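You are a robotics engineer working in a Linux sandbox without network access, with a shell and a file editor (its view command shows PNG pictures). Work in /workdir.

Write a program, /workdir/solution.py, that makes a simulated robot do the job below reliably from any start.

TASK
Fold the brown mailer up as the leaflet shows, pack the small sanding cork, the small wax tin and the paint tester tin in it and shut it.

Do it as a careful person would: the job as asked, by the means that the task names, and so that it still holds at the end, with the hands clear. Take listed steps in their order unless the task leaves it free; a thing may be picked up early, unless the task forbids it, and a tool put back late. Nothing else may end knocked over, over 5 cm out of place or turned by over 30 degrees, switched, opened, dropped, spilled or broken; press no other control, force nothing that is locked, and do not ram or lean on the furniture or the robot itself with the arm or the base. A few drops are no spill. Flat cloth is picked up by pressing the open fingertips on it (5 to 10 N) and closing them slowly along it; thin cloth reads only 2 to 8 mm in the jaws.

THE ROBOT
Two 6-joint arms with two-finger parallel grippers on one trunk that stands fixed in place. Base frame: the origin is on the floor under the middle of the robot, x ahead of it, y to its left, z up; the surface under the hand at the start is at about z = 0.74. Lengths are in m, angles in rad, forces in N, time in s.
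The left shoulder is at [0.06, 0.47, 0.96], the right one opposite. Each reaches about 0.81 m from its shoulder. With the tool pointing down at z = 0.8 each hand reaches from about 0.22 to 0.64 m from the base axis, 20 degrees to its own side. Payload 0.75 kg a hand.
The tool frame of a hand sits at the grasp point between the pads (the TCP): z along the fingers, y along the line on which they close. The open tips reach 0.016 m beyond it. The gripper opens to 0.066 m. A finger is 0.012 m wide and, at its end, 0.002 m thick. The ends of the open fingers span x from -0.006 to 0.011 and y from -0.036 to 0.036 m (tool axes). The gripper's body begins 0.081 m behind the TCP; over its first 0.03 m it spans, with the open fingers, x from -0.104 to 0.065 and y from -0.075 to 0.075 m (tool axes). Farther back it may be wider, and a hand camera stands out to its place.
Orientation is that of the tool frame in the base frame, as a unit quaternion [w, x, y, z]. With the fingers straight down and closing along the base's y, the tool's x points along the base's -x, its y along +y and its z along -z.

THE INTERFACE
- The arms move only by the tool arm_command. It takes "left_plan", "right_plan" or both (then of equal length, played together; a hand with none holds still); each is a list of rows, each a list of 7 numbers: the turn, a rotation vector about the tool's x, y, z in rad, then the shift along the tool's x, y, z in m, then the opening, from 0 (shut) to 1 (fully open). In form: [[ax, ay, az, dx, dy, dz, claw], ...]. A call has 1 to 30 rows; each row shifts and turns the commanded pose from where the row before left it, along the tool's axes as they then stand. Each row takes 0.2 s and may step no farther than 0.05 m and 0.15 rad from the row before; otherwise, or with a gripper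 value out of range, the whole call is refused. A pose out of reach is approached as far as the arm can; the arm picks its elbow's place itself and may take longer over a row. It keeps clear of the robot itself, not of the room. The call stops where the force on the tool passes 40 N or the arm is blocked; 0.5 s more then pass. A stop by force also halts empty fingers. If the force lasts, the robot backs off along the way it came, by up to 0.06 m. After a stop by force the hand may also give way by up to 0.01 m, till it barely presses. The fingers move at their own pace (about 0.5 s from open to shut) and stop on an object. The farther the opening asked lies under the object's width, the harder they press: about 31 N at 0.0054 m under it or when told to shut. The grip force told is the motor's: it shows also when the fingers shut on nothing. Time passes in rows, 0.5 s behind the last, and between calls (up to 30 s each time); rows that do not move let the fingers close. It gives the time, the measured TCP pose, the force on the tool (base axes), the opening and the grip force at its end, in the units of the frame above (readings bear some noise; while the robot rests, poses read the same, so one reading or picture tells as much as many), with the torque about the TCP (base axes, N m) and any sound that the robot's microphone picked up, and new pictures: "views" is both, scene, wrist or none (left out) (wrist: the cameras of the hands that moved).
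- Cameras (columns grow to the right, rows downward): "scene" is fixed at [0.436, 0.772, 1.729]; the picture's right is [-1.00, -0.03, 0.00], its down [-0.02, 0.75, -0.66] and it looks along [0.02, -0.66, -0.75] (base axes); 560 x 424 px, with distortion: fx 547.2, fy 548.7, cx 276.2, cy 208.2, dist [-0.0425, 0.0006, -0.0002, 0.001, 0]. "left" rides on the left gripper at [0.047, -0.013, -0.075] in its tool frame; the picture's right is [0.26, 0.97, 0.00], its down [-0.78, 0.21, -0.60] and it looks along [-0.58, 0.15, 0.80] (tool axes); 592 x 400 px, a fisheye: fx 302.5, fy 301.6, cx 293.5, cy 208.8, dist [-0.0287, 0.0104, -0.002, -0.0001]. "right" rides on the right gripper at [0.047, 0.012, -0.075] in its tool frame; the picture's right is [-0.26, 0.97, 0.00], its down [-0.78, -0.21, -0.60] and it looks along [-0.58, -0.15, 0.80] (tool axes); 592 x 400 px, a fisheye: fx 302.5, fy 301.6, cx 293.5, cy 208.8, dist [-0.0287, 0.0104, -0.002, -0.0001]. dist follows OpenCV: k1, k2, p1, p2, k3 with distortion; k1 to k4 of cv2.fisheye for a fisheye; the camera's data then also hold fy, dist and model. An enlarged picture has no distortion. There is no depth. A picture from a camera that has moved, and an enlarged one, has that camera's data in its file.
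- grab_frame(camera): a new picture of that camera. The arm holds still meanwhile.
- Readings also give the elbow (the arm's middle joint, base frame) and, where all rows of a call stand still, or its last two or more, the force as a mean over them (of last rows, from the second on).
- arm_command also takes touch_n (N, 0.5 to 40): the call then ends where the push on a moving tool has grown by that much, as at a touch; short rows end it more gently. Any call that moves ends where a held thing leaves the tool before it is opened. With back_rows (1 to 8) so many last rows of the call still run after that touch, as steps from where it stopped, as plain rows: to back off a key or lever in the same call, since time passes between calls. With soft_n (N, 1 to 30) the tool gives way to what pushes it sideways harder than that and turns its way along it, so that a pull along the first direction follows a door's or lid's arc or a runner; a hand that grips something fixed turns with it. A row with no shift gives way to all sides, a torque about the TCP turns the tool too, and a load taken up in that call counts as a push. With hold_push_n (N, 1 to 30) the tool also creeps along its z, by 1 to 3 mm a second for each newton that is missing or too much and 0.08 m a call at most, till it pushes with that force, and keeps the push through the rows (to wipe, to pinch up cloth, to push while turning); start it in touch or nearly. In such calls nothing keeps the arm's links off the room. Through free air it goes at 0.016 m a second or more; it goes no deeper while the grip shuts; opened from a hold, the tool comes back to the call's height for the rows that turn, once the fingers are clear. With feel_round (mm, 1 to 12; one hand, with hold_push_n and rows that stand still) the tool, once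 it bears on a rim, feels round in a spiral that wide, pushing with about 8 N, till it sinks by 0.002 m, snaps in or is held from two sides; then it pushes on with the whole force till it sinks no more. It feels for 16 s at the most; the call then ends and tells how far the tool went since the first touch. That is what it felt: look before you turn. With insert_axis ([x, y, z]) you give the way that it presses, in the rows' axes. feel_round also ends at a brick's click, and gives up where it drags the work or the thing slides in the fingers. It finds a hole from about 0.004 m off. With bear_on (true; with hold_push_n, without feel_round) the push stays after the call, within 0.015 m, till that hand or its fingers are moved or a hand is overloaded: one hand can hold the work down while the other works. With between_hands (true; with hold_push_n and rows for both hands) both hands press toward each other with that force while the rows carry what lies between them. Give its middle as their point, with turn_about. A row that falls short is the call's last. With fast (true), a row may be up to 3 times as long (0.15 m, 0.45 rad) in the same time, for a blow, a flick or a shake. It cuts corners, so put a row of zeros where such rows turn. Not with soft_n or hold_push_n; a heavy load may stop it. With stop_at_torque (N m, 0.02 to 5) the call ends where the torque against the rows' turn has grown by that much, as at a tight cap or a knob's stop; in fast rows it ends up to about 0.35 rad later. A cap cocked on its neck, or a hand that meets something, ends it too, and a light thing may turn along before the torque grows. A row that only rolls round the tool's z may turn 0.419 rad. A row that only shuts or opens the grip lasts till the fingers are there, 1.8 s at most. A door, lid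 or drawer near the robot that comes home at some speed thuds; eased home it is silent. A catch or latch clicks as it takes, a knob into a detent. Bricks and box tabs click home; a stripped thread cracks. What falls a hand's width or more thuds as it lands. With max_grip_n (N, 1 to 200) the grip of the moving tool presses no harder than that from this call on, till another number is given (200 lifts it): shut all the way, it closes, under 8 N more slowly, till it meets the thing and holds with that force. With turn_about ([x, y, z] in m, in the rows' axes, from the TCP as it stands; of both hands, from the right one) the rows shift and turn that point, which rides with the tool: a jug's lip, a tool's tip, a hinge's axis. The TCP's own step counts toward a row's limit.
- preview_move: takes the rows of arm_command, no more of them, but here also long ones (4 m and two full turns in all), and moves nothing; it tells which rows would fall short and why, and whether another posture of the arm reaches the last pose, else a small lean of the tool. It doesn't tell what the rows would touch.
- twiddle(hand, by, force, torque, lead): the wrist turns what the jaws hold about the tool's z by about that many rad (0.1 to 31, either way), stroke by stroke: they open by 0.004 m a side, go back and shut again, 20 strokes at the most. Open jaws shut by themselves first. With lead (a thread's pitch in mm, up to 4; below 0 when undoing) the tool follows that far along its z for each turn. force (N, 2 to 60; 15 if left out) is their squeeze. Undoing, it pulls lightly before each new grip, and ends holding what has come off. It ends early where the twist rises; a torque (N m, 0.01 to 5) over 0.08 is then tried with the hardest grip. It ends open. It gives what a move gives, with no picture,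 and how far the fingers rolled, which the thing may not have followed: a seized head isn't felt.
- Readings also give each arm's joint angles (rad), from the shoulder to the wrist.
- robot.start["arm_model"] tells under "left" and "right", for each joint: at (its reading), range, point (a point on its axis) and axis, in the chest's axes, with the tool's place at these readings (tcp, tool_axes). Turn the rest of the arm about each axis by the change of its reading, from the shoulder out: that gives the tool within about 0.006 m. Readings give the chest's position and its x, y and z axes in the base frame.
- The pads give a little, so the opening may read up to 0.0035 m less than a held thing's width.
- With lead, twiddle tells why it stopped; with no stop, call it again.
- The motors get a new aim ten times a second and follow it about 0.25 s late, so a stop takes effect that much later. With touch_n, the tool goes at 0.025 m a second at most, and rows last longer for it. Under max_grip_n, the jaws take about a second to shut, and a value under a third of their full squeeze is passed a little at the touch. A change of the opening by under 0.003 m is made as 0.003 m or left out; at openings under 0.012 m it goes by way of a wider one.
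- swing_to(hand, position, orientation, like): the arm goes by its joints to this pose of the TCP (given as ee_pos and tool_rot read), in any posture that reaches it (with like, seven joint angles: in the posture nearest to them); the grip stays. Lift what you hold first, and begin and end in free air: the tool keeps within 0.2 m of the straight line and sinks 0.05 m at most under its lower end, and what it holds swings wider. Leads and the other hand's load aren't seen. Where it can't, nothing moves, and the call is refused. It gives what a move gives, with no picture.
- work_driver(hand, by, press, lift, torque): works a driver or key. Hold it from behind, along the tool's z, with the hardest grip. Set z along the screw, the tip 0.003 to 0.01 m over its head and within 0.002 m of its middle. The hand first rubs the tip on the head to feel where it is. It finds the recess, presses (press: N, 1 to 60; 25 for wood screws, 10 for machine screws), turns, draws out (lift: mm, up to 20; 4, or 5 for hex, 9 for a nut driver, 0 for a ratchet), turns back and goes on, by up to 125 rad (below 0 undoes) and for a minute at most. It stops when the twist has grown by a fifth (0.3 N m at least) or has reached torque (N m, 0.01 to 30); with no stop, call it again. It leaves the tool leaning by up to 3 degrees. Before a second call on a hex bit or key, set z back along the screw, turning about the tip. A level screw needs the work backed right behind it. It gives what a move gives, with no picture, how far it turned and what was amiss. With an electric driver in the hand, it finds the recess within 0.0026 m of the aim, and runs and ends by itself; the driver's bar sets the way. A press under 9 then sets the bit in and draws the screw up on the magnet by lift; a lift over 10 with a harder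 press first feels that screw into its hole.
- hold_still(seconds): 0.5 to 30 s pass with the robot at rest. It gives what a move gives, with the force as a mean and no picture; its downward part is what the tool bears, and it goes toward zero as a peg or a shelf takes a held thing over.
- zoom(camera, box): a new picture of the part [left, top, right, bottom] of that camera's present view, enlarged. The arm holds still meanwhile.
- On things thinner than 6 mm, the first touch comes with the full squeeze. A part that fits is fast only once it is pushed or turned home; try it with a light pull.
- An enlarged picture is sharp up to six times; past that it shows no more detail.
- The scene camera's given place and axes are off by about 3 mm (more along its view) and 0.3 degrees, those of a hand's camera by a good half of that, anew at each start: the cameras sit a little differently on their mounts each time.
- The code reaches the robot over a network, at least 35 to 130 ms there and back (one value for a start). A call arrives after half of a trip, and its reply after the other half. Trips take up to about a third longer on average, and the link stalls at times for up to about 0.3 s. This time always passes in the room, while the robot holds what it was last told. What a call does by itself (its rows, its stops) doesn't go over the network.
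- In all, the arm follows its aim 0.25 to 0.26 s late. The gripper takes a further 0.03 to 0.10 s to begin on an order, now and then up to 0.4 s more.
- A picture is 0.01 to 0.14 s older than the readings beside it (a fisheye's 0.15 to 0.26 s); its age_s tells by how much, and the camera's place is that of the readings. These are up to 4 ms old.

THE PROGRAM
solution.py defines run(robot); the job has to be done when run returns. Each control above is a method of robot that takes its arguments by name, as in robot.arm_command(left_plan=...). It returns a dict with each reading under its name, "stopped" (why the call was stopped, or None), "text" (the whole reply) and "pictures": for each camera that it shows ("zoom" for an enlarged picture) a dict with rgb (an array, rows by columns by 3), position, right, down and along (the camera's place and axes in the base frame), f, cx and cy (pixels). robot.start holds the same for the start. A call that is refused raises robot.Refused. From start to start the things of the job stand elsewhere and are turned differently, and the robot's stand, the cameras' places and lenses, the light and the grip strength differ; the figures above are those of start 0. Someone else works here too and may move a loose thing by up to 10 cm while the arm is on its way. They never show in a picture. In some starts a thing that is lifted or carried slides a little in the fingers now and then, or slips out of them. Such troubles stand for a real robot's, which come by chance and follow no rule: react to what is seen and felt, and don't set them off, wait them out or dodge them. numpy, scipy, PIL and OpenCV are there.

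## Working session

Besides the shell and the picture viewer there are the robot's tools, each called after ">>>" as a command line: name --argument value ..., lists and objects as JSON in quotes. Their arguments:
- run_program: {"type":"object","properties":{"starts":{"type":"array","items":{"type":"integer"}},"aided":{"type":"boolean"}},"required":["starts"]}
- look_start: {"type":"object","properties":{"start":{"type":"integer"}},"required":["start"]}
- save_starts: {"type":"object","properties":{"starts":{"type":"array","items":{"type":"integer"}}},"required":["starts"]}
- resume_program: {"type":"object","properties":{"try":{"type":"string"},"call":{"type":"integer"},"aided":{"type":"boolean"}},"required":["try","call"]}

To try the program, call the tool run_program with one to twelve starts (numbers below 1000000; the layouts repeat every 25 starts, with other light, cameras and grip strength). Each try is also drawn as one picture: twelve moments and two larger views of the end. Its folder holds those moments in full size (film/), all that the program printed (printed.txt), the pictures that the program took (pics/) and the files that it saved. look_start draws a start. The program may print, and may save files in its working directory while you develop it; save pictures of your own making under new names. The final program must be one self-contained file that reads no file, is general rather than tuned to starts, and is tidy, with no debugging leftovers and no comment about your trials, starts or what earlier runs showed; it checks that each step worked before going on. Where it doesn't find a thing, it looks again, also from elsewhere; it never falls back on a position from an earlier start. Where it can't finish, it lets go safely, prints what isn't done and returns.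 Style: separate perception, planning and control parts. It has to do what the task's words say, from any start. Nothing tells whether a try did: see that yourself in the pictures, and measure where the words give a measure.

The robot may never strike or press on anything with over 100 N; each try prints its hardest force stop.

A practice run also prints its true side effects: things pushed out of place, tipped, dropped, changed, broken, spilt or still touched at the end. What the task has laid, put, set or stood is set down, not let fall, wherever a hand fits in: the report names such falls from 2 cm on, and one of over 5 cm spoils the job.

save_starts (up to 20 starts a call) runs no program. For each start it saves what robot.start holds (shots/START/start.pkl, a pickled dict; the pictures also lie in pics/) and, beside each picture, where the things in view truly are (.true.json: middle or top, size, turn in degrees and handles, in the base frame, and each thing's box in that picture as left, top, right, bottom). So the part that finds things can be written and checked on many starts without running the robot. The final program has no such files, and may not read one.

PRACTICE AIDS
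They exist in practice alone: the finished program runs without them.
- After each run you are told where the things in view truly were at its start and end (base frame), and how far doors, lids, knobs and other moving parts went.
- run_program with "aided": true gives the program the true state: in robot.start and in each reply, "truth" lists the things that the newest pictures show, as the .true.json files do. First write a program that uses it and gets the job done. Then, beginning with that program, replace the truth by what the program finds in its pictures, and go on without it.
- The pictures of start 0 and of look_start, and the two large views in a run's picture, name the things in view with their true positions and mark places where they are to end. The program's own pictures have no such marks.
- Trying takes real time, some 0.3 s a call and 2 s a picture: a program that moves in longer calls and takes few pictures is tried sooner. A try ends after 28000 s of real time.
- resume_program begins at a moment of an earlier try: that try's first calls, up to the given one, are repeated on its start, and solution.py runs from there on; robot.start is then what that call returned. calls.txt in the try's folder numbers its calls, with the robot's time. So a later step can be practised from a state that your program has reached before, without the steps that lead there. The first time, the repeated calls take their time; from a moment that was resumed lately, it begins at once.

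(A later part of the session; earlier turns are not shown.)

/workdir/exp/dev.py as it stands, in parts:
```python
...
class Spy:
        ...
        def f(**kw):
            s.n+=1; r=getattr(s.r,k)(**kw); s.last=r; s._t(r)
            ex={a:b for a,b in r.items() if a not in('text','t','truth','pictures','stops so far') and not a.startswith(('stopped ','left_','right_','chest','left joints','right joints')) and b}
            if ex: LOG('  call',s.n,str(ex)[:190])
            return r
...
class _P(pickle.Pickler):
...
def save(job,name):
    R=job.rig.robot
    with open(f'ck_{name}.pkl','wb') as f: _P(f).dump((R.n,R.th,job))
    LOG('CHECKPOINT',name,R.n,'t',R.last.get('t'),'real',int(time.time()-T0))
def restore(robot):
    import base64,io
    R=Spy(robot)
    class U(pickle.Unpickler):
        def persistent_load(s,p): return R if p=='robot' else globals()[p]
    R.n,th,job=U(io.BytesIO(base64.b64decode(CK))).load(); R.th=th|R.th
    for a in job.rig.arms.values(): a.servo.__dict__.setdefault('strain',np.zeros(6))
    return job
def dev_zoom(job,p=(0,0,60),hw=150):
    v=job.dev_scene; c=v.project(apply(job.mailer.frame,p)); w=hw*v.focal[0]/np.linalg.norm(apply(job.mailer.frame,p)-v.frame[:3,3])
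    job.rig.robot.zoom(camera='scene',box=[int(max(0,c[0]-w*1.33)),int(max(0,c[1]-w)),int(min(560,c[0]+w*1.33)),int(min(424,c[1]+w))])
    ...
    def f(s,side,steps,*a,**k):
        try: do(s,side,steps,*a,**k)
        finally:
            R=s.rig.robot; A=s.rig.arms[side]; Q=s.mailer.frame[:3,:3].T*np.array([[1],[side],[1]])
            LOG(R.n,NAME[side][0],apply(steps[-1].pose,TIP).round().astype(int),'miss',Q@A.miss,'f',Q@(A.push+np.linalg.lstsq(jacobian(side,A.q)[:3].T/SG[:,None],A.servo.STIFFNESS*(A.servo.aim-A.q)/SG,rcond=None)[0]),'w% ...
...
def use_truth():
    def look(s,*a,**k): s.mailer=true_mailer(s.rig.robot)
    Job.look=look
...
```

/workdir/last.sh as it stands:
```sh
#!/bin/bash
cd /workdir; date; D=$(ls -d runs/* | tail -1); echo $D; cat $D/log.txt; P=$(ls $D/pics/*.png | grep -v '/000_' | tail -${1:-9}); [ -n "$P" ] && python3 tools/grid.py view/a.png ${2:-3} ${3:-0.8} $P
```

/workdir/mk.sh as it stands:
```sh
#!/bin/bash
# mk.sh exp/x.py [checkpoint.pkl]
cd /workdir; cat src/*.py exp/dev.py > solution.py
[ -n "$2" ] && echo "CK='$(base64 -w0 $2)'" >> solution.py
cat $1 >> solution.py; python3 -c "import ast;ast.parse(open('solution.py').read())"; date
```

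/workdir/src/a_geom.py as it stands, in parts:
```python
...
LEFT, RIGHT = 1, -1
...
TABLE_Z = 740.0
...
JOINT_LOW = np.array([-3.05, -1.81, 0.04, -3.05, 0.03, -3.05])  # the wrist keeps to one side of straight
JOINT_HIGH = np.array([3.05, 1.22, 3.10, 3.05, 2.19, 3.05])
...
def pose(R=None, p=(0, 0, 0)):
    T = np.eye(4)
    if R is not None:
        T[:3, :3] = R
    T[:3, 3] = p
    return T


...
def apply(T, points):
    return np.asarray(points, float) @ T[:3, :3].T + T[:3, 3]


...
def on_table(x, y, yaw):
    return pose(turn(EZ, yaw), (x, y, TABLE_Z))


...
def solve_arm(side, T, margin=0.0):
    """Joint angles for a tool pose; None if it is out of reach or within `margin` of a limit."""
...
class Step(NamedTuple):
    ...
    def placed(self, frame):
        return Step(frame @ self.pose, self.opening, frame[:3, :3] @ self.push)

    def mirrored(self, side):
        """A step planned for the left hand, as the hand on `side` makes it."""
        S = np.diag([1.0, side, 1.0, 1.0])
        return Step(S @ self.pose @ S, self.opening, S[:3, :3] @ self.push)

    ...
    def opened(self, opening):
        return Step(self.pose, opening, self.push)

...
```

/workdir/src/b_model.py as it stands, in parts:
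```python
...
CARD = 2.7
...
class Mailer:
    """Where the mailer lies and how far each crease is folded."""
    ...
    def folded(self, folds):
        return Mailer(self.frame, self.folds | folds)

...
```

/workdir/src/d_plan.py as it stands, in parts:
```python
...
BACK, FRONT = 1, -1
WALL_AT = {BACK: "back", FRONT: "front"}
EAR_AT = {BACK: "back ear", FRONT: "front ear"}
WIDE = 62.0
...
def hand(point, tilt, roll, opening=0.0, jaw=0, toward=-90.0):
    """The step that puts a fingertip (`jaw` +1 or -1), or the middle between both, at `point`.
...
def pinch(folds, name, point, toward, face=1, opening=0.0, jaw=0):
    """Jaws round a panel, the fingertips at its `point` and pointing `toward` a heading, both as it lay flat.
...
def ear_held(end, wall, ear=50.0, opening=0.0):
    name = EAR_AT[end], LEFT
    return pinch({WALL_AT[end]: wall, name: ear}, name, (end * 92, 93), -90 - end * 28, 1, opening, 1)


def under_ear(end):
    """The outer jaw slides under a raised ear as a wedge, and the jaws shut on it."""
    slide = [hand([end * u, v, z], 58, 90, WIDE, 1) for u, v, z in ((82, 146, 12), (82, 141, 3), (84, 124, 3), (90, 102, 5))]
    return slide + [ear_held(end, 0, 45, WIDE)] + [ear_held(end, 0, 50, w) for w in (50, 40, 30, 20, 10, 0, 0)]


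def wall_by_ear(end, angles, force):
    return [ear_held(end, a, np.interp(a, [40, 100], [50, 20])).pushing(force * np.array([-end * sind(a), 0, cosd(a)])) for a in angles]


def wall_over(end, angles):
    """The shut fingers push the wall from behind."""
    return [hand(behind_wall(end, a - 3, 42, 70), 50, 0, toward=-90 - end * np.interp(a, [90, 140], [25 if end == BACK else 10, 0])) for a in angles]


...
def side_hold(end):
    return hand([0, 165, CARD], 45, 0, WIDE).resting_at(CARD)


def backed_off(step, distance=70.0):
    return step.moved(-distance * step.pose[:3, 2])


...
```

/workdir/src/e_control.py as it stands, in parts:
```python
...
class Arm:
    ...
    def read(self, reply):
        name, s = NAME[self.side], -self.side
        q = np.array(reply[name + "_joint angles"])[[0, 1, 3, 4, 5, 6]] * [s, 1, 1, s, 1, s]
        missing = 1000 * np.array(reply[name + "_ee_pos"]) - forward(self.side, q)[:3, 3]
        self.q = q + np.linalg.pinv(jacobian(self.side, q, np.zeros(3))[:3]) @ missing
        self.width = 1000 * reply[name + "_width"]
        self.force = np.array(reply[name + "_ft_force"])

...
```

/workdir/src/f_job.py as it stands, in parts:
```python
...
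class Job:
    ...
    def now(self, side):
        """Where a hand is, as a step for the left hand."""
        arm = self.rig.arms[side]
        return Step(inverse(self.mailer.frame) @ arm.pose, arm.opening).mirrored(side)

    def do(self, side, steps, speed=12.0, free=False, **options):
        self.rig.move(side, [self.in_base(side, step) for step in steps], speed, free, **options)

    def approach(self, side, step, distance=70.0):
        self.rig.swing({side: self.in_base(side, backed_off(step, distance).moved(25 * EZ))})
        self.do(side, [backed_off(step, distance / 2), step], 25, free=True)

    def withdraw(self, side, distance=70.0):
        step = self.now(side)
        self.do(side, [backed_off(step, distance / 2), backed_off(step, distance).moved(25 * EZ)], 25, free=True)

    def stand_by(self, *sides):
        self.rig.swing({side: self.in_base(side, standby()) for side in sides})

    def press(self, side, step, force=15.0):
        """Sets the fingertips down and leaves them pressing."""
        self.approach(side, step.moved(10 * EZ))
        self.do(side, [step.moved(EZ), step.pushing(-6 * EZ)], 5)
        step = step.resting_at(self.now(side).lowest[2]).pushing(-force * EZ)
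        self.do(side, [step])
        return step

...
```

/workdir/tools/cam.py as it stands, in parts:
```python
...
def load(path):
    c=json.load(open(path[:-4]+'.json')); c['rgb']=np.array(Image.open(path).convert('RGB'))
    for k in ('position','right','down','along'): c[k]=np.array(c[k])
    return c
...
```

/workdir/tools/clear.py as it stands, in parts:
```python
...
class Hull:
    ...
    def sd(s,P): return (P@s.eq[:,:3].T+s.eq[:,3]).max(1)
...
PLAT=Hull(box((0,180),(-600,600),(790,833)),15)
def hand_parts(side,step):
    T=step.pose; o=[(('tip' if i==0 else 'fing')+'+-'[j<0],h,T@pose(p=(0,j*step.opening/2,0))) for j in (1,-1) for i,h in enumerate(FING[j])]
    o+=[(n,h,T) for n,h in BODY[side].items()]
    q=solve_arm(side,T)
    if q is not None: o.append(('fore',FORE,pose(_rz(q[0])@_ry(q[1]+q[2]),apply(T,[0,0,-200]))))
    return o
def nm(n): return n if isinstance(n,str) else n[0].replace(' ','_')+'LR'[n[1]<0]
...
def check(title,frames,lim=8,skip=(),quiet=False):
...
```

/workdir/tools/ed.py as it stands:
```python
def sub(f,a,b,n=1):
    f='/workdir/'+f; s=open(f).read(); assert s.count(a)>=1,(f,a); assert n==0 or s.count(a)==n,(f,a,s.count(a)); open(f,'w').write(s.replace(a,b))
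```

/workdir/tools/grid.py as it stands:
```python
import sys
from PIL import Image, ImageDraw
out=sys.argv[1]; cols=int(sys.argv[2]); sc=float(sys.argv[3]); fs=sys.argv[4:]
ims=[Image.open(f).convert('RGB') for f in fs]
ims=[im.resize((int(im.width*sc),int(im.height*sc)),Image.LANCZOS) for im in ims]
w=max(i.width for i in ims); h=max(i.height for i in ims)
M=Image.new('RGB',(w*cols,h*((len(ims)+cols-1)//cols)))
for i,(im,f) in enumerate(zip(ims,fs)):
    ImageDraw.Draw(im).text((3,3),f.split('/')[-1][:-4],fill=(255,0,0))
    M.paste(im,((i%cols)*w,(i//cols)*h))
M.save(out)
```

```bash
cd /workdir && python3 - <<'E'
exec(open('tools/ed.py').read())
sub('src/d_plan.py','hand([0, 165, CARD], 45, 0, WIDE)','hand([10, 110, CARD], 50, 0, WIDE)')
E
cat > tools/c2.py <<'E'
exec(open('/workdir/tools/clear.py').read())
end=BACK; M=on_table(315,0,0); W=WALL_AT[end]; E=(EAR_AT[end],LEFT); m=Mailer(M); sk=('floor',W,nm(E),'outerR')
hold=side_hold(end).mirrored(RIGHT).placed(M)
A=np.arange(35,171,12); check('over',[(m.folded({E:25 if a<140 else 0,W:max(a,38)}),{LEFT:s.placed(M),RIGHT:hold}) for a,s in zip(A,wall_over(end,A))],skip=sk)
E
python3 tools/c2.py
cat > exp/e14.py <<'E'
def run(robot):
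    use_truth(); j=restore(robot); j.look()
    s=under_ear(BACK); j.approach(RIGHT,s[0])
    j.do(RIGHT,s[1:4],8); j.do(RIGHT,s[4:5]); j.do(RIGHT,s[5:])
    for A in ((10,20),(30,40),(50,60),(70,85)): j.do(RIGHT,wall_by_ear(BACK,A,2))
    dev_zoom(j); j.do(RIGHT,wall_by_ear(BACK,(70,55,40),0)); j.do(RIGHT,[ear_held(BACK,40,35).opened(40)]);  j.withdraw(RIGHT,100); j.withdraw(LEFT,100); j.look(); dev_zoom(j); save(j,'back1')
    j.press(LEFT,side_hold(BACK),20); j.look()
    a0=j.mailer.folds['back']-8
    if a0<20: return
    j.approach(RIGHT,wall_over(BACK,[a0])[0],100)
    for A in ((45,60,75),(90,105),(120,135),(150,165)): j.do(RIGHT,wall_over(BACK,A))
    dev_zoom(j); j.do(RIGHT,wall_over(BACK,(145,125,105,85,65))); j.withdraw(RIGHT,100); j.look(); dev_zoom(j); save(j,'back2')
E
./mk.sh exp/e14.py runs/022_start19/ck_ear.pkl
```

```text
## over | L reach 489 q345 [-107.   37.  123.]..[-62.  60. 147.] | R reach 338 q345 [ 108.   40. -154.]..[ 108.   40. -154.]
    Lrail/wingL -11@1, Lfing+/wingL -9@0, Lfing-/wingL -8@4, Rfing-/back_earR -7@5, Lfing-/back_earL -6@0, Lfing-/back -4@2, Lfing+/lid -4@1, Lfing+/back -3@0, Lfing-/lid -2@3, Rtip-/back_earR -1@9, Ltip+/lid -1@1, Ltip-/lid -0@5
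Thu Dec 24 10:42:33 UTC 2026
```

>>> resume_program --try "022_start19" --call 52 --aided true

```text
start 19: the program ran to its end; ended at 124 s after 29 calls; force stops 0; side effects: wm box right back ear is still touched; wm box left roll is still touched; wm box left inner is still touched; wm box right dust is still touched; picture: runs/023_start19/film.png
truly, at the start (base frame, m): brown mailer middle [0.297, -0.059, 0.741], turned -90.0 degrees; small sanding cork middle [0.324, 0.331, 0.749], turned 111.0 degrees; brown mailer inside top [0.301, -0.059, 0.743], turned -90.0 degrees; small wax tin middle [0.401, 0.208, 0.75], turned 74.0 degrees; paint tester tin middle [0.493, 0.274, 0.753], turned -133.0 degrees; brown mailer back wall middle [0.38, -0.059, 0.741], turned to -0.0 degrees (shut 90.0, open 0.0); brown mailer left back ear middle [0.378, 0.05, 0.741], turned to 0.0 degrees (shut 90.0, open 0.0); brown mailer left outer wall middle [0.296, 0.058, 0.741], turned to -0.0 degrees (shut 90.0, open 0.0); brown mailer left wall top middle [0.296, 0.091, 0.741], turned to 0.0 degrees (shut 90.0, open 0.0); brown mailer lid middle [0.461, -0.059, 0.741], turned to -0.0 degrees (shut 90.0, open 0.0); brown mailer left lid wing middle [0.461, 0.04, 0.741], turned to 0.0 degrees (shut 90.0, open 0.0); brown mailer front wall middle [0.214, -0.059, 0.741], turned to -0.0 degrees (shut 90.0, open 0.0); brown mailer left inner wall middle [0.296, 0.123, 0.741], turned to 0.0 degrees (shut 90.0, open 0.0); brown mailer left front ear middle [0.215, 0.049, 0.741], turned to -0.0 degrees (shut 90.0, open 0.0); brown mailer right back ear middle [0.378, -0.167, 0.741], turned to 0.0 degrees (shut 90.0, open 0.0); brown mailer right outer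 wall middle [0.297, -0.177, 0.741], turned to -0.0 degrees (shut 90.0, open 0.0)
truly, at the end (base frame, m): brown mailer middle [0.304, -0.031, 0.805], turned -98.0 degrees; small sanding cork middle [0.324, 0.331, 0.749], turned 111.0 degrees; brown mailer inside top [0.309, -0.031, 0.806], turned -98.0 degrees; small wax tin middle [0.415, 0.21, 0.75], turned 67.0 degrees; paint tester tin middle [0.493, 0.274, 0.753], turned -133.0 degrees; brown mailer left wall top middle [0.323, 0.103, 0.742], turned to 18.3 degrees (shut 90.0, open 0.0); brown mailer left inner wall middle [0.328, 0.134, 0.741], turned to 4.1 degrees (shut 90.0, open 0.0); brown mailer right back ear middle [0.372, -0.136, 0.859], turned to -0.9 degrees (shut 90.0, open 0.0); brown mailer left outer wall middle [0.319, 0.073, 0.753], turned to 5.0 degrees (shut 90.0, open 0.0); brown mailer right lid wing middle [0.456, -0.132, 0.865], turned to -6.1 degrees (shut 90.0, open 0.0); brown mailer left front ear middle [0.237, 0.076, 0.757], turned to 5.7 degrees (shut 90.0, open 0.0); brown mailer left back ear middle [0.398, 0.056, 0.762], turned to 5.8 degrees (shut 90.0, open 0.0); brown mailer back wall middle [0.387, -0.04, 0.81], turned to 11.2 degrees (shut 90.0, open 0.0); brown mailer lid middle [0.467, -0.045, 0.822], turned to -2.0 degrees (shut 90.0, open 0.0); brown mailer right outer wall middle [0.29, -0.135, 0.858], turned to -0.3 degrees (shut 90.0, open 0.0); brown mailer right wall top middle [0.286, -0.163, 0.873], turned to -0.0 degrees (shut 90.0, open 0.0)
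truly, parts that move: brown mailer back wall turns from 90 (shut) to 0 (open) degrees: -0 at the start, -0 to 82.5 on the way, 11.2 at the end; brown mailer left back ear turns from 90 (shut) to 0 (open) degrees: 0 at the start, 0 to 6.7 on the way, 5.8 at the end; brown mailer left outer wall turns from 90 (shut) to 0 (open) degrees: -0 at the start, -0.1 to 6.1 on the way, 5 at the end; brown mailer left wall top turns from 90 (shut) to 0 (open) degrees: 0 at the start, 0 to 19.3 on the way, 18.3 at the end; brown mailer lid turns from 90 (shut) to 0 (open) degrees: -0 at the start, -2.4 to -0 on the way, -2 at the end; brown mailer left lid wing turns from 90 (shut) to 0 (open) degrees: 0 at the start, 0 to 0 on the way, 0 at the end; brown mailer front wall turns from 90 (shut) to 0 (open) degrees: -0 at the start, -0 to 0.1 on the way, 0.1 at the end; brown mailer left inner wall turns from 90 (shut) to 0 (open) degrees: 0 at the start, 0 to 4.2 on the way, 4.1 at the end
```

```bash
cd /workdir && ./last.sh 6 4 0.7
```

```text
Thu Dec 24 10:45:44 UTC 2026
runs/023_start19
54 r [ 82 129  39] miss [-1.  -0.1 -0.6] f [ 0.4 -0.3 -1.1] w62 beR=11 box [0.317, -0.01, 0.741] -89.0 0
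55 r [90 85 32] miss [ 1.5  0.6 -0.3] f [-0.1 -0.5 -0.9] w62 beR=21 
56 r [92 70 28] miss [ 1.   0.6 -0.2] f [-0.7  0.3  0.1] w62 beR=34 
57 r [92 90  7] miss [ 1.7 -3.5  2.8] f [ 0.3 -0.1 -1.7] w2 beR=48 box [0.317, -0.009, 0.741] -89.0 0
58 r [88 90 20] miss [ 1. -2.  1.] f [ 0.2 -0.9 -0.2] w2 back=18 beR=49 box [0.317, -0.01, 0.741] -89.0 0
59 r [79 90 30] miss [ 1.  -0.1  0.4] f [ 0.8 -2.8 -2.5] w2 back=38 
60 r [69 91 37] miss [ 0.5  1.1 -0.1] f [-0.2 -2.3 -1.4] w2 back=58 beR=39 
61 r [54 92 40] miss [0.7 0.6 0.3] f [-0.6 -2.  -1.4] w2 back=82 beR=28 
63 r [79 90 30] miss [ 1.9 -0.5  0.5] f [-2.1  1.9 -0.9] w2 back=37 beR=49 box [0.317, -0.009, 0.741] -89.0 0
64 r [80 92 29] miss [ 1.4 -0.   0.4] f [-0.7  0.6  1.3] w40 back=34 beR=25 
65 r [ 85 164 124] miss [ 0.6  0.7 -0.9] f [ 0.4 -0.9 -1.4] w40  
66 l [-21 131  94] miss [-0.9 -1.3  0.3] f [-0.3  1.3 -1.5] w40  
CHECKPOINT back1 67 t None real 96
69 l [ 10 110  17] miss [ 0.   0.8 -0.5] f [ 0.7 -1.5 -1.7] w62  
70 l [ 10 110   7] miss [-0.6 -0.  -0.2] f [ 0.1 -0.  -6.1] w62  
71 l [ 10 110   7] miss [-2.6  0.2 -0.6] f [  3.4  -4.2 -22.5] w62  box [0.317, -0.009, 0.742] -89.0 0
73 r [93 70 16] miss [18.3 18.  -0.2] f [-2.1 -6.5 -4. ] w0 back=16 beR=23 box [0.317, -0.009, 0.741] -89.0 0
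74 r [69 70 41] miss [25.7 16.8  3.9] f [-5.  -5.5 -3.6] w0 back=43 lid=-2 beR=32 wR=-7 box [0.318, -0.009, 0.741] -89.0 0
75 r [48 70 43] miss [33.1 17.  11.3] f [-3.9 -9.3 -7.8] w0 back=59 beR=43 wR=-4 box [0.317, -0.009, 0.741] -89.0 0
76 r [28 70 34] miss [45.  17.8 22.6] f [  1.6 -19.4 -19.9] w0 back=67 beR=57 wR=-2 
77 r [15 70 17] miss [65.4 18.9 36.9] f [  2.8 -25.3 -28.7] w0 back=59 beR=50 
79 r [76 70 37] miss [5.5 0.6 2.7] f [-1.2 -0.5 -2.4] w0 back=20 feL=5 beL=3 oL=5 beR=23 wR=2 box [0.302, 0.016, 0.749] -95.0 5
80 r [112 141 128] miss [-32.6 -32.9  -9.6] f [ 5.4 13.1 11.6] w0 back=11 feL=7 beL=7 oL=6 tL=19 iL=3 beR=-1 wR=-7 box [0.303, -0.029, 0.804] -98.0 27
CHECKPOINT back2 81 t None real 131
```

```bash
cd /workdir
python3 -c "
import pickle
d=pickle.load(open('shots/19/start.pkl','rb'))
m=d['arm_model']['left']
print(m if isinstance(m,list) else {k:(v if k!='joints' else [j['range'] for j in v]) for k,v in m.items()})"
cat > tools/c3.py <<'E'
exec(open('/workdir/tools/clear.py').read())
def rawq(side,T):
    global JOINT_LOW,JOINT_HIGH
    a,b=JOINT_LOW,JOINT_HIGH; JOINT_LOW=a-[0,0,0,9,9,9]; JOINT_HIGH=b+[0,0,0,9,9,9]; q=solve_arm(side,T); JOINT_LOW,JOINT_HIGH=a,b; return q
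def env(side,s):
    H=hand_parts(side,s); z=min((apply(T,h.pts)[:,2].min()-TABLE_Z,n) for n,h,T in H if n[:3] not in('tip','fin'))
    p=min((PLAT.sd(apply(T,h.pts)).min()-15,'P'+n) for n,h,T in H); return min(z,p)
if __name__=='__main__':
  for end,x0 in ((BACK,315),(FRONT,410),(FRONT,450)):
    M=on_table(x0,0,0); E=(EAR_AT[end],LEFT)
    for face in (1,-1):
      for skew in (15,28,45):
        o=[]
        for w in (0,30,60,90,120,145,168):
            best=max((min(env(LEFT,s)[0],25)-abs(e-np.interp(w,[0,100,168],[50,20,-30]))*.3,e,env(LEFT,s),s.pose.tobytes(),s) for e in range(-60,66,5) for s in [pinch({WALL_AT[end]:w,E:e},E,(end*92,93),-90-end*skew,face).placed(M)])
            q=rawq(LEFT,best[-1].pose); o.append(f"e{best[1]} c{best[2][0]:.0f} "+('X' if q is None else ','.join('%.0f'%a for a in np.degrees(q[3:]))))
        print(end,x0,face,skew,' | '.join(o))
E
python3 tools/c3.py
```

```text
{'at': [0.43127, 0.14643, 0.0, 1.4556, -0.00087, 1.55614, 0.42778], 'range': [[-3.05433, 3.05433], [-1.81514, 1.22173], [0.0, 0.0], [0.03491, 3.10669], [-3.05433, 3.05433], [-1.8326, 2.19911], [-3.05433, 3.05433]], 'point': [[0.06, 0.47, -0.048], [0.06, 0.47, 0.0], [0.06, 0.47, 0.0], [0.1533, 0.4271, 0.2881], [0.3349, 0.3435, 0.2819], [0.4257, 0.3017, 0.2787], [0.4241, 0.3025, 0.174]], 'axis': [[0.0, 0.0, -1.0], [0.4181, 0.9084, 0.0], [0.0, 0.0, 0.0], [0.4181, 0.9084, 0.0], [-0.908, 0.4179, 0.0312], [0.4181, 0.9084, 0.0008], [0.0147, -0.0077, 0.9999]], 'slides': [False, False, False, False, False, False, False], 'tcp': [0.4228, 0.3032, 0.079], 'tool_axes': [[-0.9999, 0.0027, 0.014], [0.0028, 1.0, 0.0077], [-0.0139, 0.0077, -0.9999]]}
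1 315 1 15 e50 c24 -56,54,12 | e40 c32 -95,34,71 | e30 c28 -137,47,136 | e25 c2 -155,68,177 | e-40 c26 -69,65,164 | e-35 c26 -94,45,-158 | e-50 c7 -101,22,-139
1 315 1 28 e55 c24 -45,72,-1 | e40 c40 -66,44,45 | e30 c49 -110,34,110 | e25 c25 -152,47,172 | e-15 c24 -112,47,-171 | e-45 c25 -82,27,-172 | e-50 c-12 -160,16,-88
1 315 1 45 e65 c-6 X | e40 c44 -47,64,26 | e30 c70 -62,36,63 | e25 c56 -134,20,150 | e5 c31 -164,36,-148 | e-15 c-4 -177,42,-109 | e-30 c-20 162,52,-74
1 315 -1 15 e50 c25 -56,53,-167 | e40 c30 -97,34,-107 | e50 c9 -178,32,-24 | e25 c-46 -155,69,-3 | e-60 c18 -48,78,-31 | e-40 c32 -83,44,13 | e-45 c30 -112,28,53
1 315 -1 28 e55 c26 -46,71,180 | e40 c39 -67,44,-134 | e35 c26 -117,29,-68 | e25 c-12 -153,48,-8 | e-35 c26 -74,48,-15 | e-30 c25 -121,36,41 | e-45 c27 -158,24,90
1 315 -1 45 e65 c13 X | e40 c44 -48,64,-153 | e30 c62 -63,36,-115 | e25 c35 -136,21,-28 | e-5 c26 -144,30,24 | e-25 c27 -170,30,73 | e-50 c25 143,29,139
-1 410 1 15 e50 c25 -148,22,90 | e40 c30 -92,40,24 | e65 c22 -45,80,-32 | e25 c-46 -83,77,-32 | e-45 c4 -169,37,-30 | e-40 c32 -110,32,-93 | e-45 c30 -71,42,-144
-1 410 1 28 e50 c16 169,30,124 | e40 c39 -114,26,39 | e35 c26 -76,47,-13 | e25 c-12 -75,66,-39 | e-35 c26 -121,30,-65 | e-30 c25 -80,47,-112 | e-45 c27 -57,58,-157
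-1 410 1 45 e55 c3 130,43,150 | e40 c36 180,17,93 | e30 c62 -80,26,-19 | e25 c35 -61,53,-55 | e-5 c26 -66,56,-91 | e-25 c27 -57,64,-130 | e-50 c25 -44,80,-173
-1 410 -1 15 e55 c-20 -148,14,-91 | e45 c26 -82,38,-166 | e40 c26 -71,63,165 | e25 c2 -83,77,148 | e-25 c24 -132,52,135 | e-35 c26 -108,39,89 | e-45 c30 -70,42,35
-1 410 -1 28 e50 c-22 167,31,-56 | e65 c22 -31,28,144 | e30 c39 -85,46,172 | e25 c25 -75,66,140 | e-5 c26 -91,59,113 | e-30 c27 -79,47,67 | e-45 c26 -56,58,22
-1 410 -1 45 e35 c-28 150,62,-61 | e65 c-13 20,15,88 | e30 c57 -80,25,160 | e25 c56 -60,53,124 | e5 c40 -64,65,94 | e-25 c28 -57,65,49 | e-55 c31 -41,82,-0
-1 450 1 15 e50 c25 -133,20,78 | e40 c30 -84,42,17 | e65 c22 -43,87,-36 | e25 c-46 -80,79,-38 | e-60 c18 155,24,-4 | e-40 c32 -99,33,-102 | e-45 c30 -65,45,-150
-1 450 1 28 e55 c26 167,20,132 | e40 c39 -101,27,28 | e35 c26 -70,50,-19 | e25 c-12 -71,69,-45 | e-35 c26 -109,29,-74 | e-30 c25 -74,50,-118 | e-45 c27 -53,62,-162
-1 450 1 45 e65 c23 117,35,174 | e40 c44 -164,14,82 | e30 c62 -70,29,-26 | e25 c35 -56,58,-59 | e-5 c26 -62,60,-96 | e-25 c27 -54,69,-134 | e-50 c25 -43,88,-178
-1 450 -1 15 e50 c9 -135,21,-100 | e40 c32 -84,42,-163 | e40 c26 -67,67,160 | e25 c2 -80,79,141 | e-25 c24 -125,50,129 | e-35 c26 -99,39,81 | e-45 c30 -64,46,29
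-1 450 -1 28 e50 c-14 176,27,-59 | e40 c35 -102,27,-151 | e30 c39 -79,48,166 | e25 c25 -71,69,135 | e-5 c26 -85,60,106 | e-30 c27 -73,50,60 | e-45 c26 -52,63,17
-1 450 -1 45 e55 c-10 135,41,-29 | e55 c22 0,5,107 | e30 c66 -70,28,153 | e25 c56 -56,58,120 | e5 c40 -60,69,89 | e-25 c28 -54,70,45 | e-55 c31 -40,90,-5
```

```bash
cd /workdir && cat >> src/d_plan.py <<'E'
def ear_held_high(end, wall, ear, opening=0.0):
    name = EAR_AT[end], LEFT
    return pinch({WALL_AT[end]: wall, name: ear}, name, (end * 90, 95), -90 - end * 42, -1, opening)


def wall_overbent(end, angles):
    return [ear_held_high(end, a, np.interp(a, [80, 120, 145, 170], [20, -5, -25, -47])) for a in angles]


E
cat > tools/c2.py <<'E'
exec(open('/workdir/tools/clear.py').read())
for end,x0,base in ((BACK,315,{}),(FRONT,420,{'back':86})):
    M=on_table(x0,0,0); W=WALL_AT[end]; E=(EAR_AT[end],LEFT); m=Mailer(M,base); sk=(nm(E),)
    s=ear_held_high(end,32,25,36); check('app',[(m.folded({E:25,W:32}),{LEFT:backed_off(s,d).placed(M)}) for d in (70,50,30,15,0)],skip=sk)
    A=[32,50,70,90,105,120,135,150,160,170]; check('over',[(m.folded({E:np.interp(a, [80, 120, 145, 170], [20, -5, -25, -47]),W:a}),{LEFT:s.placed(M)}) for a,s in zip(A,wall_overbent(end,A))],skip=sk)
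E
python3 tools/c2.py
cat > exp/e14.py <<'E'
def run(robot):
    use_truth(); j=restore(robot); j.look(); j.stand_by(LEFT); f=j.mailer.folds
    s=ear_held_high(BACK,f['back'],f['back ear',RIGHT],36); j.approach(RIGHT,s); j.do(RIGHT,[s.opened(0)])
    for A in ((50,70),(85,100),(110,120),(133,145),(152,160),(168,)): j.do(RIGHT,wall_overbent(BACK,A))
    dev_zoom(j)
    for A in ((155,145,133,120),(105,95),(85,)): j.do(RIGHT,wall_overbent(BACK,A))
    j.do(RIGHT,[j.now(RIGHT).opened(36)]); j.withdraw(RIGHT,100); j.look(); dev_zoom(j); save(j,'back2')
E
./mk.sh exp/e14.py runs/023_start19/ck_back1.pkl
```

```text
## app | L reach 485 q345 [ -59.   65. -132.]..[ -54.   72. -130.]
    Lcam/wingL -2@4
## over | L reach 489 q345 [-167.   30. -125.]..[154.  69. 129.]
    L/UNREACH -99@8, Lcam/wingL -4@4, Lfing-/back_earL -1@5, Lfing+/back_earL -1@8, Ltip+/back 5@9, Ltip-/back 5@9, Lfing-/wingL 6@3, Lfing+/wingL 6@6, Lbody/plat 7@9
## app | L reach 306 q345 [-168.   34. -107.]..[-165.   34. -106.]
    Ld405/plat -9@4
## over | L reach 541 q345 [-171.   27. -149.]..[-47.  80. 156.]
    Ld405/plat -11@0, Ld405/wingL -9@6, Lbody/wingL -6@9, Lfing+/front_earL -1@8, Lfing-/front_earL -1@4, Lrail/wingL -1@9, Lfing+/back_earL 3@9, Lfing-/wingL 3@9, Lbrk/wingL 3@7, Ltip+/front 5@9, Ltip-/front 5@9, Lfing-/back_earL 8@9
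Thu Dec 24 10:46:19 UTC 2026
```

>>> resume_program --try "023_start19" --call 67 --aided true

```text
start 19: the program crashed; ended at 124 s after 8 calls; force stops 0; side effects: wm box right dust is still touched; wm box right back ear is still touched; picture: runs/024_start19/film.png
truly, at the start (base frame, m): brown mailer middle [0.297, -0.059, 0.741], turned -90.0 degrees; small sanding cork middle [0.324, 0.331, 0.749], turned 111.0 degrees; brown mailer inside top [0.301, -0.059, 0.743], turned -90.0 degrees; small wax tin middle [0.401, 0.208, 0.75], turned 74.0 degrees; paint tester tin middle [0.493, 0.274, 0.753], turned -133.0 degrees; brown mailer back wall middle [0.38, -0.059, 0.741], turned to -0.0 degrees (shut 90.0, open 0.0); brown mailer left back ear middle [0.378, 0.05, 0.741], turned to 0.0 degrees (shut 90.0, open 0.0); brown mailer left outer wall middle [0.296, 0.058, 0.741], turned to -0.0 degrees (shut 90.0, open 0.0); brown mailer left wall top middle [0.296, 0.091, 0.741], turned to 0.0 degrees (shut 90.0, open 0.0); brown mailer lid middle [0.461, -0.059, 0.741], turned to -0.0 degrees (shut 90.0, open 0.0); brown mailer left lid wing middle [0.461, 0.04, 0.741], turned to 0.0 degrees (shut 90.0, open 0.0); brown mailer front wall middle [0.214, -0.059, 0.741], turned to -0.0 degrees (shut 90.0, open 0.0); brown mailer left inner wall middle [0.296, 0.123, 0.741], turned to 0.0 degrees (shut 90.0, open 0.0); brown mailer left front ear middle [0.215, 0.049, 0.741], turned to -0.0 degrees (shut 90.0, open 0.0); brown mailer right back ear middle [0.378, -0.167, 0.741], turned to 0.0 degrees (shut 90.0, open 0.0); brown mailer right outer wall middle [0.297, -0.177, 0.741], turned to -0.0 degrees (shut 90.0, open 0.0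)
truly, at the end (base frame, m): brown mailer middle [0.322, -0.003, 0.743], turned -92.0 degrees; small sanding cork middle [0.324, 0.331, 0.749], turned 111.0 degrees; brown mailer inside top [0.325, -0.003, 0.745], turned -92.0 degrees; small wax tin middle [0.401, 0.208, 0.75], turned 74.0 degrees; paint tester tin middle [0.493, 0.274, 0.753], turned -133.0 degrees; brown mailer right back ear middle [0.357, -0.111, 0.769], turned to -23.5 degrees (shut 90.0, open 0.0); brown mailer right outer wall middle [0.318, -0.121, 0.743], turned to 0.3 degrees (shut 90.0, open 0.0); brown mailer right wall top middle [0.317, -0.153, 0.743], turned to -0.0 degrees (shut 90.0, open 0.0); brown mailer right lid wing middle [0.291, -0.099, 0.82], turned to -23.1 degrees (shut 90.0, open 0.0); brown mailer right inner wall middle [0.316, -0.185, 0.744], turned to -0.0 degrees (shut 90.0, open 0.0); brown mailer back wall middle [0.353, -0.004, 0.763], turned to 140.0 degrees (shut 90.0, open 0.0); brown mailer right front ear middle [0.237, -0.109, 0.742], turned to 0.5 degrees (shut 90.0, open 0.0); brown mailer lid middle [0.289, -0.002, 0.813], turned to -0.1 degrees (shut 90.0, open 0.0); brown mailer front wall middle [0.239, -0.001, 0.741], turned to 1.7 degrees (shut 90.0, open 0.0); brown mailer tuck flap middle [0.228, -0.001, 0.861], turned to -0.0 degrees (shut 90.0, open 0.0); brown mailer left lid wing middle [0.291, 0.096, 0.814], turned to 0.0 degrees (shut 90.0, open 0.0)
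truly, parts that move: brown mailer back wall turns from 90 (shut) to 0 (open) degrees: -0 at the start, -0 to 140 on the way, 140 at the end; brown mailer left back ear turns from 90 (shut) to 0 (open) degrees: 0 at the start, 0 to 0.1 on the way, 0.1 at the end; brown mailer left outer wall turns from 90 (shut) to 0 (open) degrees: -0 at the start, -0 to 0.2 on the way, 0.2 at the end; brown mailer left wall top turns from 90 (shut) to 0 (open) degrees: 0 at the start, 0 to 0 on the way, 0 at the end; brown mailer lid turns from 90 (shut) to 0 (open) degrees: -0 at the start, -1.6 to -0 on the way, -0.1 at the end; brown mailer left lid wing turns from 90 (shut) to 0 (open) degrees: 0 at the start, 0 to 0 on the way, 0 at the end; brown mailer front wall turns from 90 (shut) to 0 (open) degrees: -0 at the start, -0 to 1.7 on the way, 1.7 at the end; brown mailer left inner wall turns from 90 (shut) to 0 (open) degrees: 0 at the start, 0 to 0 on the way, 0 at the end
Traceback (most recent call last):
  File "solution.py", line 762, in run
    for A in ((50,70),(85,100),(110,120),(133,145),(152,160),(168,)): j.do(RIGHT,wall_overbent(BACK,A))
                                                                      ~~~~^^^^^^^^^^^^^^^^^^^^^^^^^^^^^
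  File "solution.py", line 746, in f
    try: do(s,side,steps,*a,**k)
         ~~^^^^^^^^^^^^^^^^^^^^^
  File "solution.py", line 608, in do
    self.rig.move(side, [self.in_base(side, step) for step in steps], speed, free, **options)
    ~~~~~~~~~~~~~^^^^^^^^^^^^^^^^^^^^^^^^^^^^^^^^^^^^^^^^^^^^^^^^^^^^^^^^^^^^^^^^^^^^^^^^^^^^
  File "solution.py", line 531, in move
    self.follow({side: steps}, speed, free, **options)
    ~~~~~~~~~~~^^^^^^^^^^^^^^^^^^^^^^^^^^^^^^^^^^^^^^^
  File "solution.py", line 544, in follow
    self._play({side: steps[1:] for side, steps in dense.items()}, free, **options)
    ~~~~~~~~~~^^^^^^^^^^^^^^^^^^^^^^^^^^^^^^^^^^^^^^^^^^^^^^^^^^^^^^^^^^^^^^^^^^^^^
  File "solution.py", line 563, in _play
    arm.joints_for(step.pose)
    ~~~~~~~~~~~~~~^^^^^^^^^^^
  File "solution.py", line 499, in joints_for
    raise Trouble(f"the {NAME[self.side]} hand cannot reach {np.round(T[:3, 3])}")
<run_path>.Trouble: the right hand cannot reach [ 336. -112.  770.]
```

```bash
cd /workdir && ./last.sh 6 2 0.8
```

```text
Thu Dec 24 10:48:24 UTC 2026
runs/024_start19
70 r [81 94 25] miss [ 0.8 -1.2 -0.6] f [-0.4  0.6  0.3] w36 back=34 beR=25 box [0.317, -0.009, 0.741] -89.0 0
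71 r [81 94 25] miss [ 1.6 -1.9 -0.1] f [-1.1  1.3  1. ] w2 back=33 beR=23 box [0.317, -0.01, 0.742] -89.0 1
72 r [63 94 36] miss [1.5 0.  0.1] f [-1.1  0.9 -0.1] w2 back=68 beR=21 box [0.316, -0.011, 0.743] -87.0 1
73 r [46 95 37] miss [ 2.8 -0.1  1.4] f [ 1.3 -2.3 -2.7] w2 front=1 back=96 beR=10 box [0.316, -0.01, 0.743] -87.0 1
74 r [37 95 33] miss [ 2.7 -1.6  2.2] f [ 1.5 -2.1 -4.2] w2 back=118 lid=-2 beR=-2 wR=-6 box [0.316, -0.008, 0.743] -87.0 1
75 r [27 94 25] miss [ 1.9 -2.6  3.5] f [ 1.7 -1.7 -5.2] w3 back=140 lid=-0 beR=-24 wR=-23 box [0.322, -0.003, 0.743] -92.0 2
75 r [22 93 19] miss [ 1.9 -2.6  3.5] f [ 1.7 -1.7 -5.2] w3  
```

```bash
cd /workdir
cat > tools/c4.py <<'E'
exec(open('/workdir/tools/clear.py').read())
import sys
def score(m,st,sk,ign=()):
    w,Q=check('',[(m,st)],lim=14,skip=sk,quiet=True)
    c=[(d,a+'/'+b) for (a,b),(d,i) in w.items() if not (a[1:4] in('fin','tip') and b in ign)]+[(14,'')]
    for s,t in st.items():
        q=solve_arm(s,t.pose)
        if q is not None:
            c.append((np.degrees(np.minimum(q-JOINT_LOW,JOINT_HIGH-q)).min()-2,'joint')); c.append(((600-Q[s][0][0])/3,'reach'))
    return min(c)
if __name__=='__main__':
  for end,x0,base in ((BACK,315,{}),(FRONT,440,{'back':84}),(FRONT,470,{'back':84})):
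    M=on_table(x0,0,0); W=WALL_AT[end]; E=(EAR_AT[end],LEFT); m=Mailer(M,base)
    for face,skew,u,v in ((-1,25,88,97),(-1,33,84,100),(-1,40,80,108),(1,33,84,100),(1,42,84,104)):
        o=[]
        for w,es in ((32,(10,25,40)),(60,(0,20,40)),(90,(-20,0,20)),(120,(-40,-20,0)),(145,(-50,-35,-20)),(168,(-55,-45,-35))):
            r=[(score(m.folded({W:w,E:e}),{LEFT:pinch({W:w,E:e},E,(end*u,v),-90-end*skew,face).placed(M)},(),(nm(E),)),e) for e in es]
            b=max(r,key=lambda t:t[0][0]); o.append(f"{w}: e{b[1]} {b[0][0]:.0f} {b[0][1]}")
        print(end,x0,face,skew,u,v,' | '.join(o))
E
time python3 tools/c4.py
```

```text
1 315 -1 25 88 97 32: e25 8 Ltip+/back | 60: e40 8 Ltip+/back | 90: e20 -24 Ld405/table | 120: e-40 8 Ltip+/back | 145: e-35 8 Ltip+/back | 168: e-45 8 Ltip+/back
1 315 -1 33 84 100 32: e25 10 Ltip+/back | 60: e20 11 Ltip+/back | 90: e20 -7 Ld405/table | 120: e-20 11 Ltip-/back | 145: e-35 9 Ltip-/back | 168: e-35 3 joint
1 315 -1 40 80 108 32: e40 14  | 60: e40 14  | 90: e20 9 Ld405/table | 120: e-40 14  | 145: e-35 14  | 168: e-55 13 joint
1 315 1 33 84 100 32: e25 10 Ltip-/back | 60: e0 12 Ltip+/back | 90: e0 12 Ltip+/back | 120: e-40 9 Ltip+/back | 145: e-35 9 Ltip+/back | 168: e-55 -19 Ld405/plat
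1 315 1 42 84 104 32: e40 13 Ltip+/back | 60: e40 13 Ltip+/back | 90: e0 11 Lfing+/wingL | 120: e-40 13 Ltip+/back | 145: e-35 13 Ltip+/back | 168: e-55 -34 Ld405/plat
-1 440 -1 25 88 97 32: e25 9 Ltip+/front | 60: e40 9 Ltip+/front | 90: e0 10 Ltip+/front | 120: e0 10 Ltip+/front | 145: e-35 8 Ltip+/front | 168: e-35 7 Lrail/innerL
-1 440 -1 33 84 100 32: e25 10 Ltip+/front | 60: e40 10 Ltip+/front | 90: e0 12 Ltip+/front | 120: e0 11 Ld405/wingL | 145: e-20 -0 Ld405/wingL | 168: e-45 9 Ltip+/front
-1 440 -1 40 80 108 32: e25 14  | 60: e0 14  | 90: e-20 14  | 120: e-40 14  | 145: e-20 -4 Ld405/wingL | 168: e-45 9 Lbody/wingL
-1 440 1 33 84 100 32: e25 10 Ltip-/front | 60: e20 11 Ltip-/front | 90: e20 -7 Ld405/table | 120: e-20 11 Ltip+/front | 145: e-35 9 Ltip+/front | 168: e-45 9 Ltip+/front
-1 440 1 42 84 104 32: e25 13 Ltip-/front | 60: e20 14 Ltip-/front | 90: e0 14  | 120: e-20 14 Ltip+/front | 145: e-20 13 Lrail/innerL | 168: e-45 5 joint
-1 470 -1 25 88 97 32: e25 9 Ltip+/front | 60: e40 9 Ltip+/front | 90: e0 10 Ltip+/front | 120: e0 10 Ltip+/front | 145: e-35 8 Ltip+/front | 168: e-35 7 Lrail/innerL
-1 470 -1 33 84 100 32: e25 10 Ltip+/front | 60: e40 10 Ltip+/front | 90: e0 12 Ltip+/front | 120: e0 11 Ld405/wingL | 145: e-20 -0 Ld405/wingL | 168: e-45 9 Ltip+/front
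-1 470 -1 40 80 108 32: e25 14  | 60: e40 14  | 90: e-20 14  | 120: e-40 14  | 145: e-20 -4 Ld405/wingL | 168: e-45 7 joint
-1 470 1 33 84 100 32: e25 10 Ltip-/front | 60: e20 11 Ltip-/front | 90: e20 -7 Ld405/table | 120: e-20 11 Ltip+/front | 145: e-35 9 Ltip+/front | 168: e-45 7 joint
-1 470 1 42 84 104 32: e25 13 Ltip-/front | 60: e20 14 Ltip-/front | 90: e0 14  | 120: e-20 14 Ltip+/front | 145: e-20 13 joint | 168: e-35 3 joint
real	0m1.580s
user	0m1.642s
sys	0m0.071s
```

```bash
cd /workdir && cat > tools/c5.py <<'E'
__name__='x'
exec(open('/workdir/tools/c4.py').read())
def best_path(m,M_of,end,face,skew,u,v,ws,e0):
    W=WALL_AT[end]; E=(EAR_AT[end],LEFT); es=np.arange(-50,51,10); prev=None
    for w in ws:
        M=M_of(w); cur={}
        for e in (es if prev is not None else [e0]):
            s=pinch({W:w,E:e},E,(end*u,v),-90-end*skew,face).placed(M); q=solve_arm(LEFT,s.pose)
            if q is None: continue
            c=score(Mailer(M,m|{W:w,E:e}),{LEFT:s},(W,),(nm(E),)); c=min(c,(np.degrees(q[4])-6,'sing')); cost=(14-c[0])**2+(abs(e)/25)**2
            if prev is None: cur[e]=(cost,q,[(w,e,c,q)]); continue
            o=[(p[0]+cost+((e-k)/10)**2+((q-p[1])**2).sum(),q,p[2]+[(w,e,c,q)]) for k,p in prev.items() if abs(q-p[1]).max()<2]
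            if o: cur[e]=min(o,key=lambda t:t[0])
        prev=cur
        if not cur: return 9999,[]
    b=min(prev.values(),key=lambda t:t[0]); return b[0],b[2]
for end,X,base in ((BACK,(315,380),{}),(FRONT,(440,440),{'back':84})):
    R=[]
    for face in (1,-1):
      for skew in (25,32,38,44):
        for yaw in (-20,0,20):
          u,v=84,102
          Mo=lambda w:on_table(np.interp(w,[60,120],X),0,yaw*(np.interp(w,[60,120],[0,1]) if end==BACK else 1))
          R.append((*best_path(base,Mo,end,face,skew,u,v,(28,45,60,75,90,105,120,135,150,168),22),face,skew,yaw))
    for c,p,*a in sorted(R,key=lambda t:t[0])[:5]: print(end,a,'%.0f'%c,[int(t[1]) for t in p],min(t[2] for t in p),np.degrees([t[3][3:] for t in p]).min(0).round(),np.degrees([t[3][3:] for t in p]).max(0).round())
E
time python3 tools/c5.py
```

```text
1 [-1, 38, -20] 155 [22, 40, 40, 40, 20, -20, -20, -20, -30, -40] (np.float64(6.8053106998686275), 'Lcam/wingL') [-120.   19. -131.] [-58.  67.  69.]
1 [-1, 38, 0] 296 [22, 40, 40, 40, 20, -20, -20, -20, -30, -40] (np.float64(2.2619599587068375), 'joint') [-170.   18. -131.] [-62.  67. 102.]
1 [-1, 44, -20] 469 [22, 50, 50, -10, -30, -30, -30, -30, -40, -50] (np.float64(-1.2271019774798333), 'Lcam/wingL') [-131.   19. -159.] [-41.  75.  86.]
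1 [-1, 32, 0] 705 [22, 20, 30, 40, 0, -40, -30, -30, -30, -40] (np.float64(-9.36871775237853), 'Ld405/table') [-154.   26. -117.] [-55.  68.  86.]
1 [-1, 32, -20] 738 [22, 20, 30, 40, 0, -30, -30, -30, -30, -40] (np.float64(-9.36871775237853), 'Ld405/table') [-139.   26. -117.] [-53.  76.  55.]
-1 [1, 38, 0] 156 [22, 20, 20, 20, 0, -20, -20, -20, -30, -40] (np.float64(7.118931070120425), 'Lrail/table') [-159.   34. -159.] [-52.  75.  72.]
-1 [1, 44, 0] 392 [22, 10, 10, 0, 0, 0, -10, -20, -20, -40] (np.float64(-0.026403697374089763), 'joint') [-173.   30. -163.] [-50.  83.  80.]
-1 [1, 32, 0] 732 [22, 20, 30, 30, 0, -40, -30, -30, -30, -40] (np.float64(-9.36871775237853), 'Ld405/table') [-154.   26. -155.] [-56.  67.  65.]
-1 [1, 32, -20] 876 [22, 20, 30, 30, 0, -40, -30, -30, -40, -50] (np.float64(-9.36871775237853), 'Ld405/table') [-100.   35. -167.] [-37.  90.  44.]
-1 [-1, 38, 20] 2029 [22, 10, 0, -10, -40, -50, -50, -50, -20, -40] (np.float64(-20.182437214690708), 'Ld405/plat') [ -90.    6. -158.] [169.  54.  67.]
real	0m13.422s
user	0m13.590s
sys	0m0.020s
```

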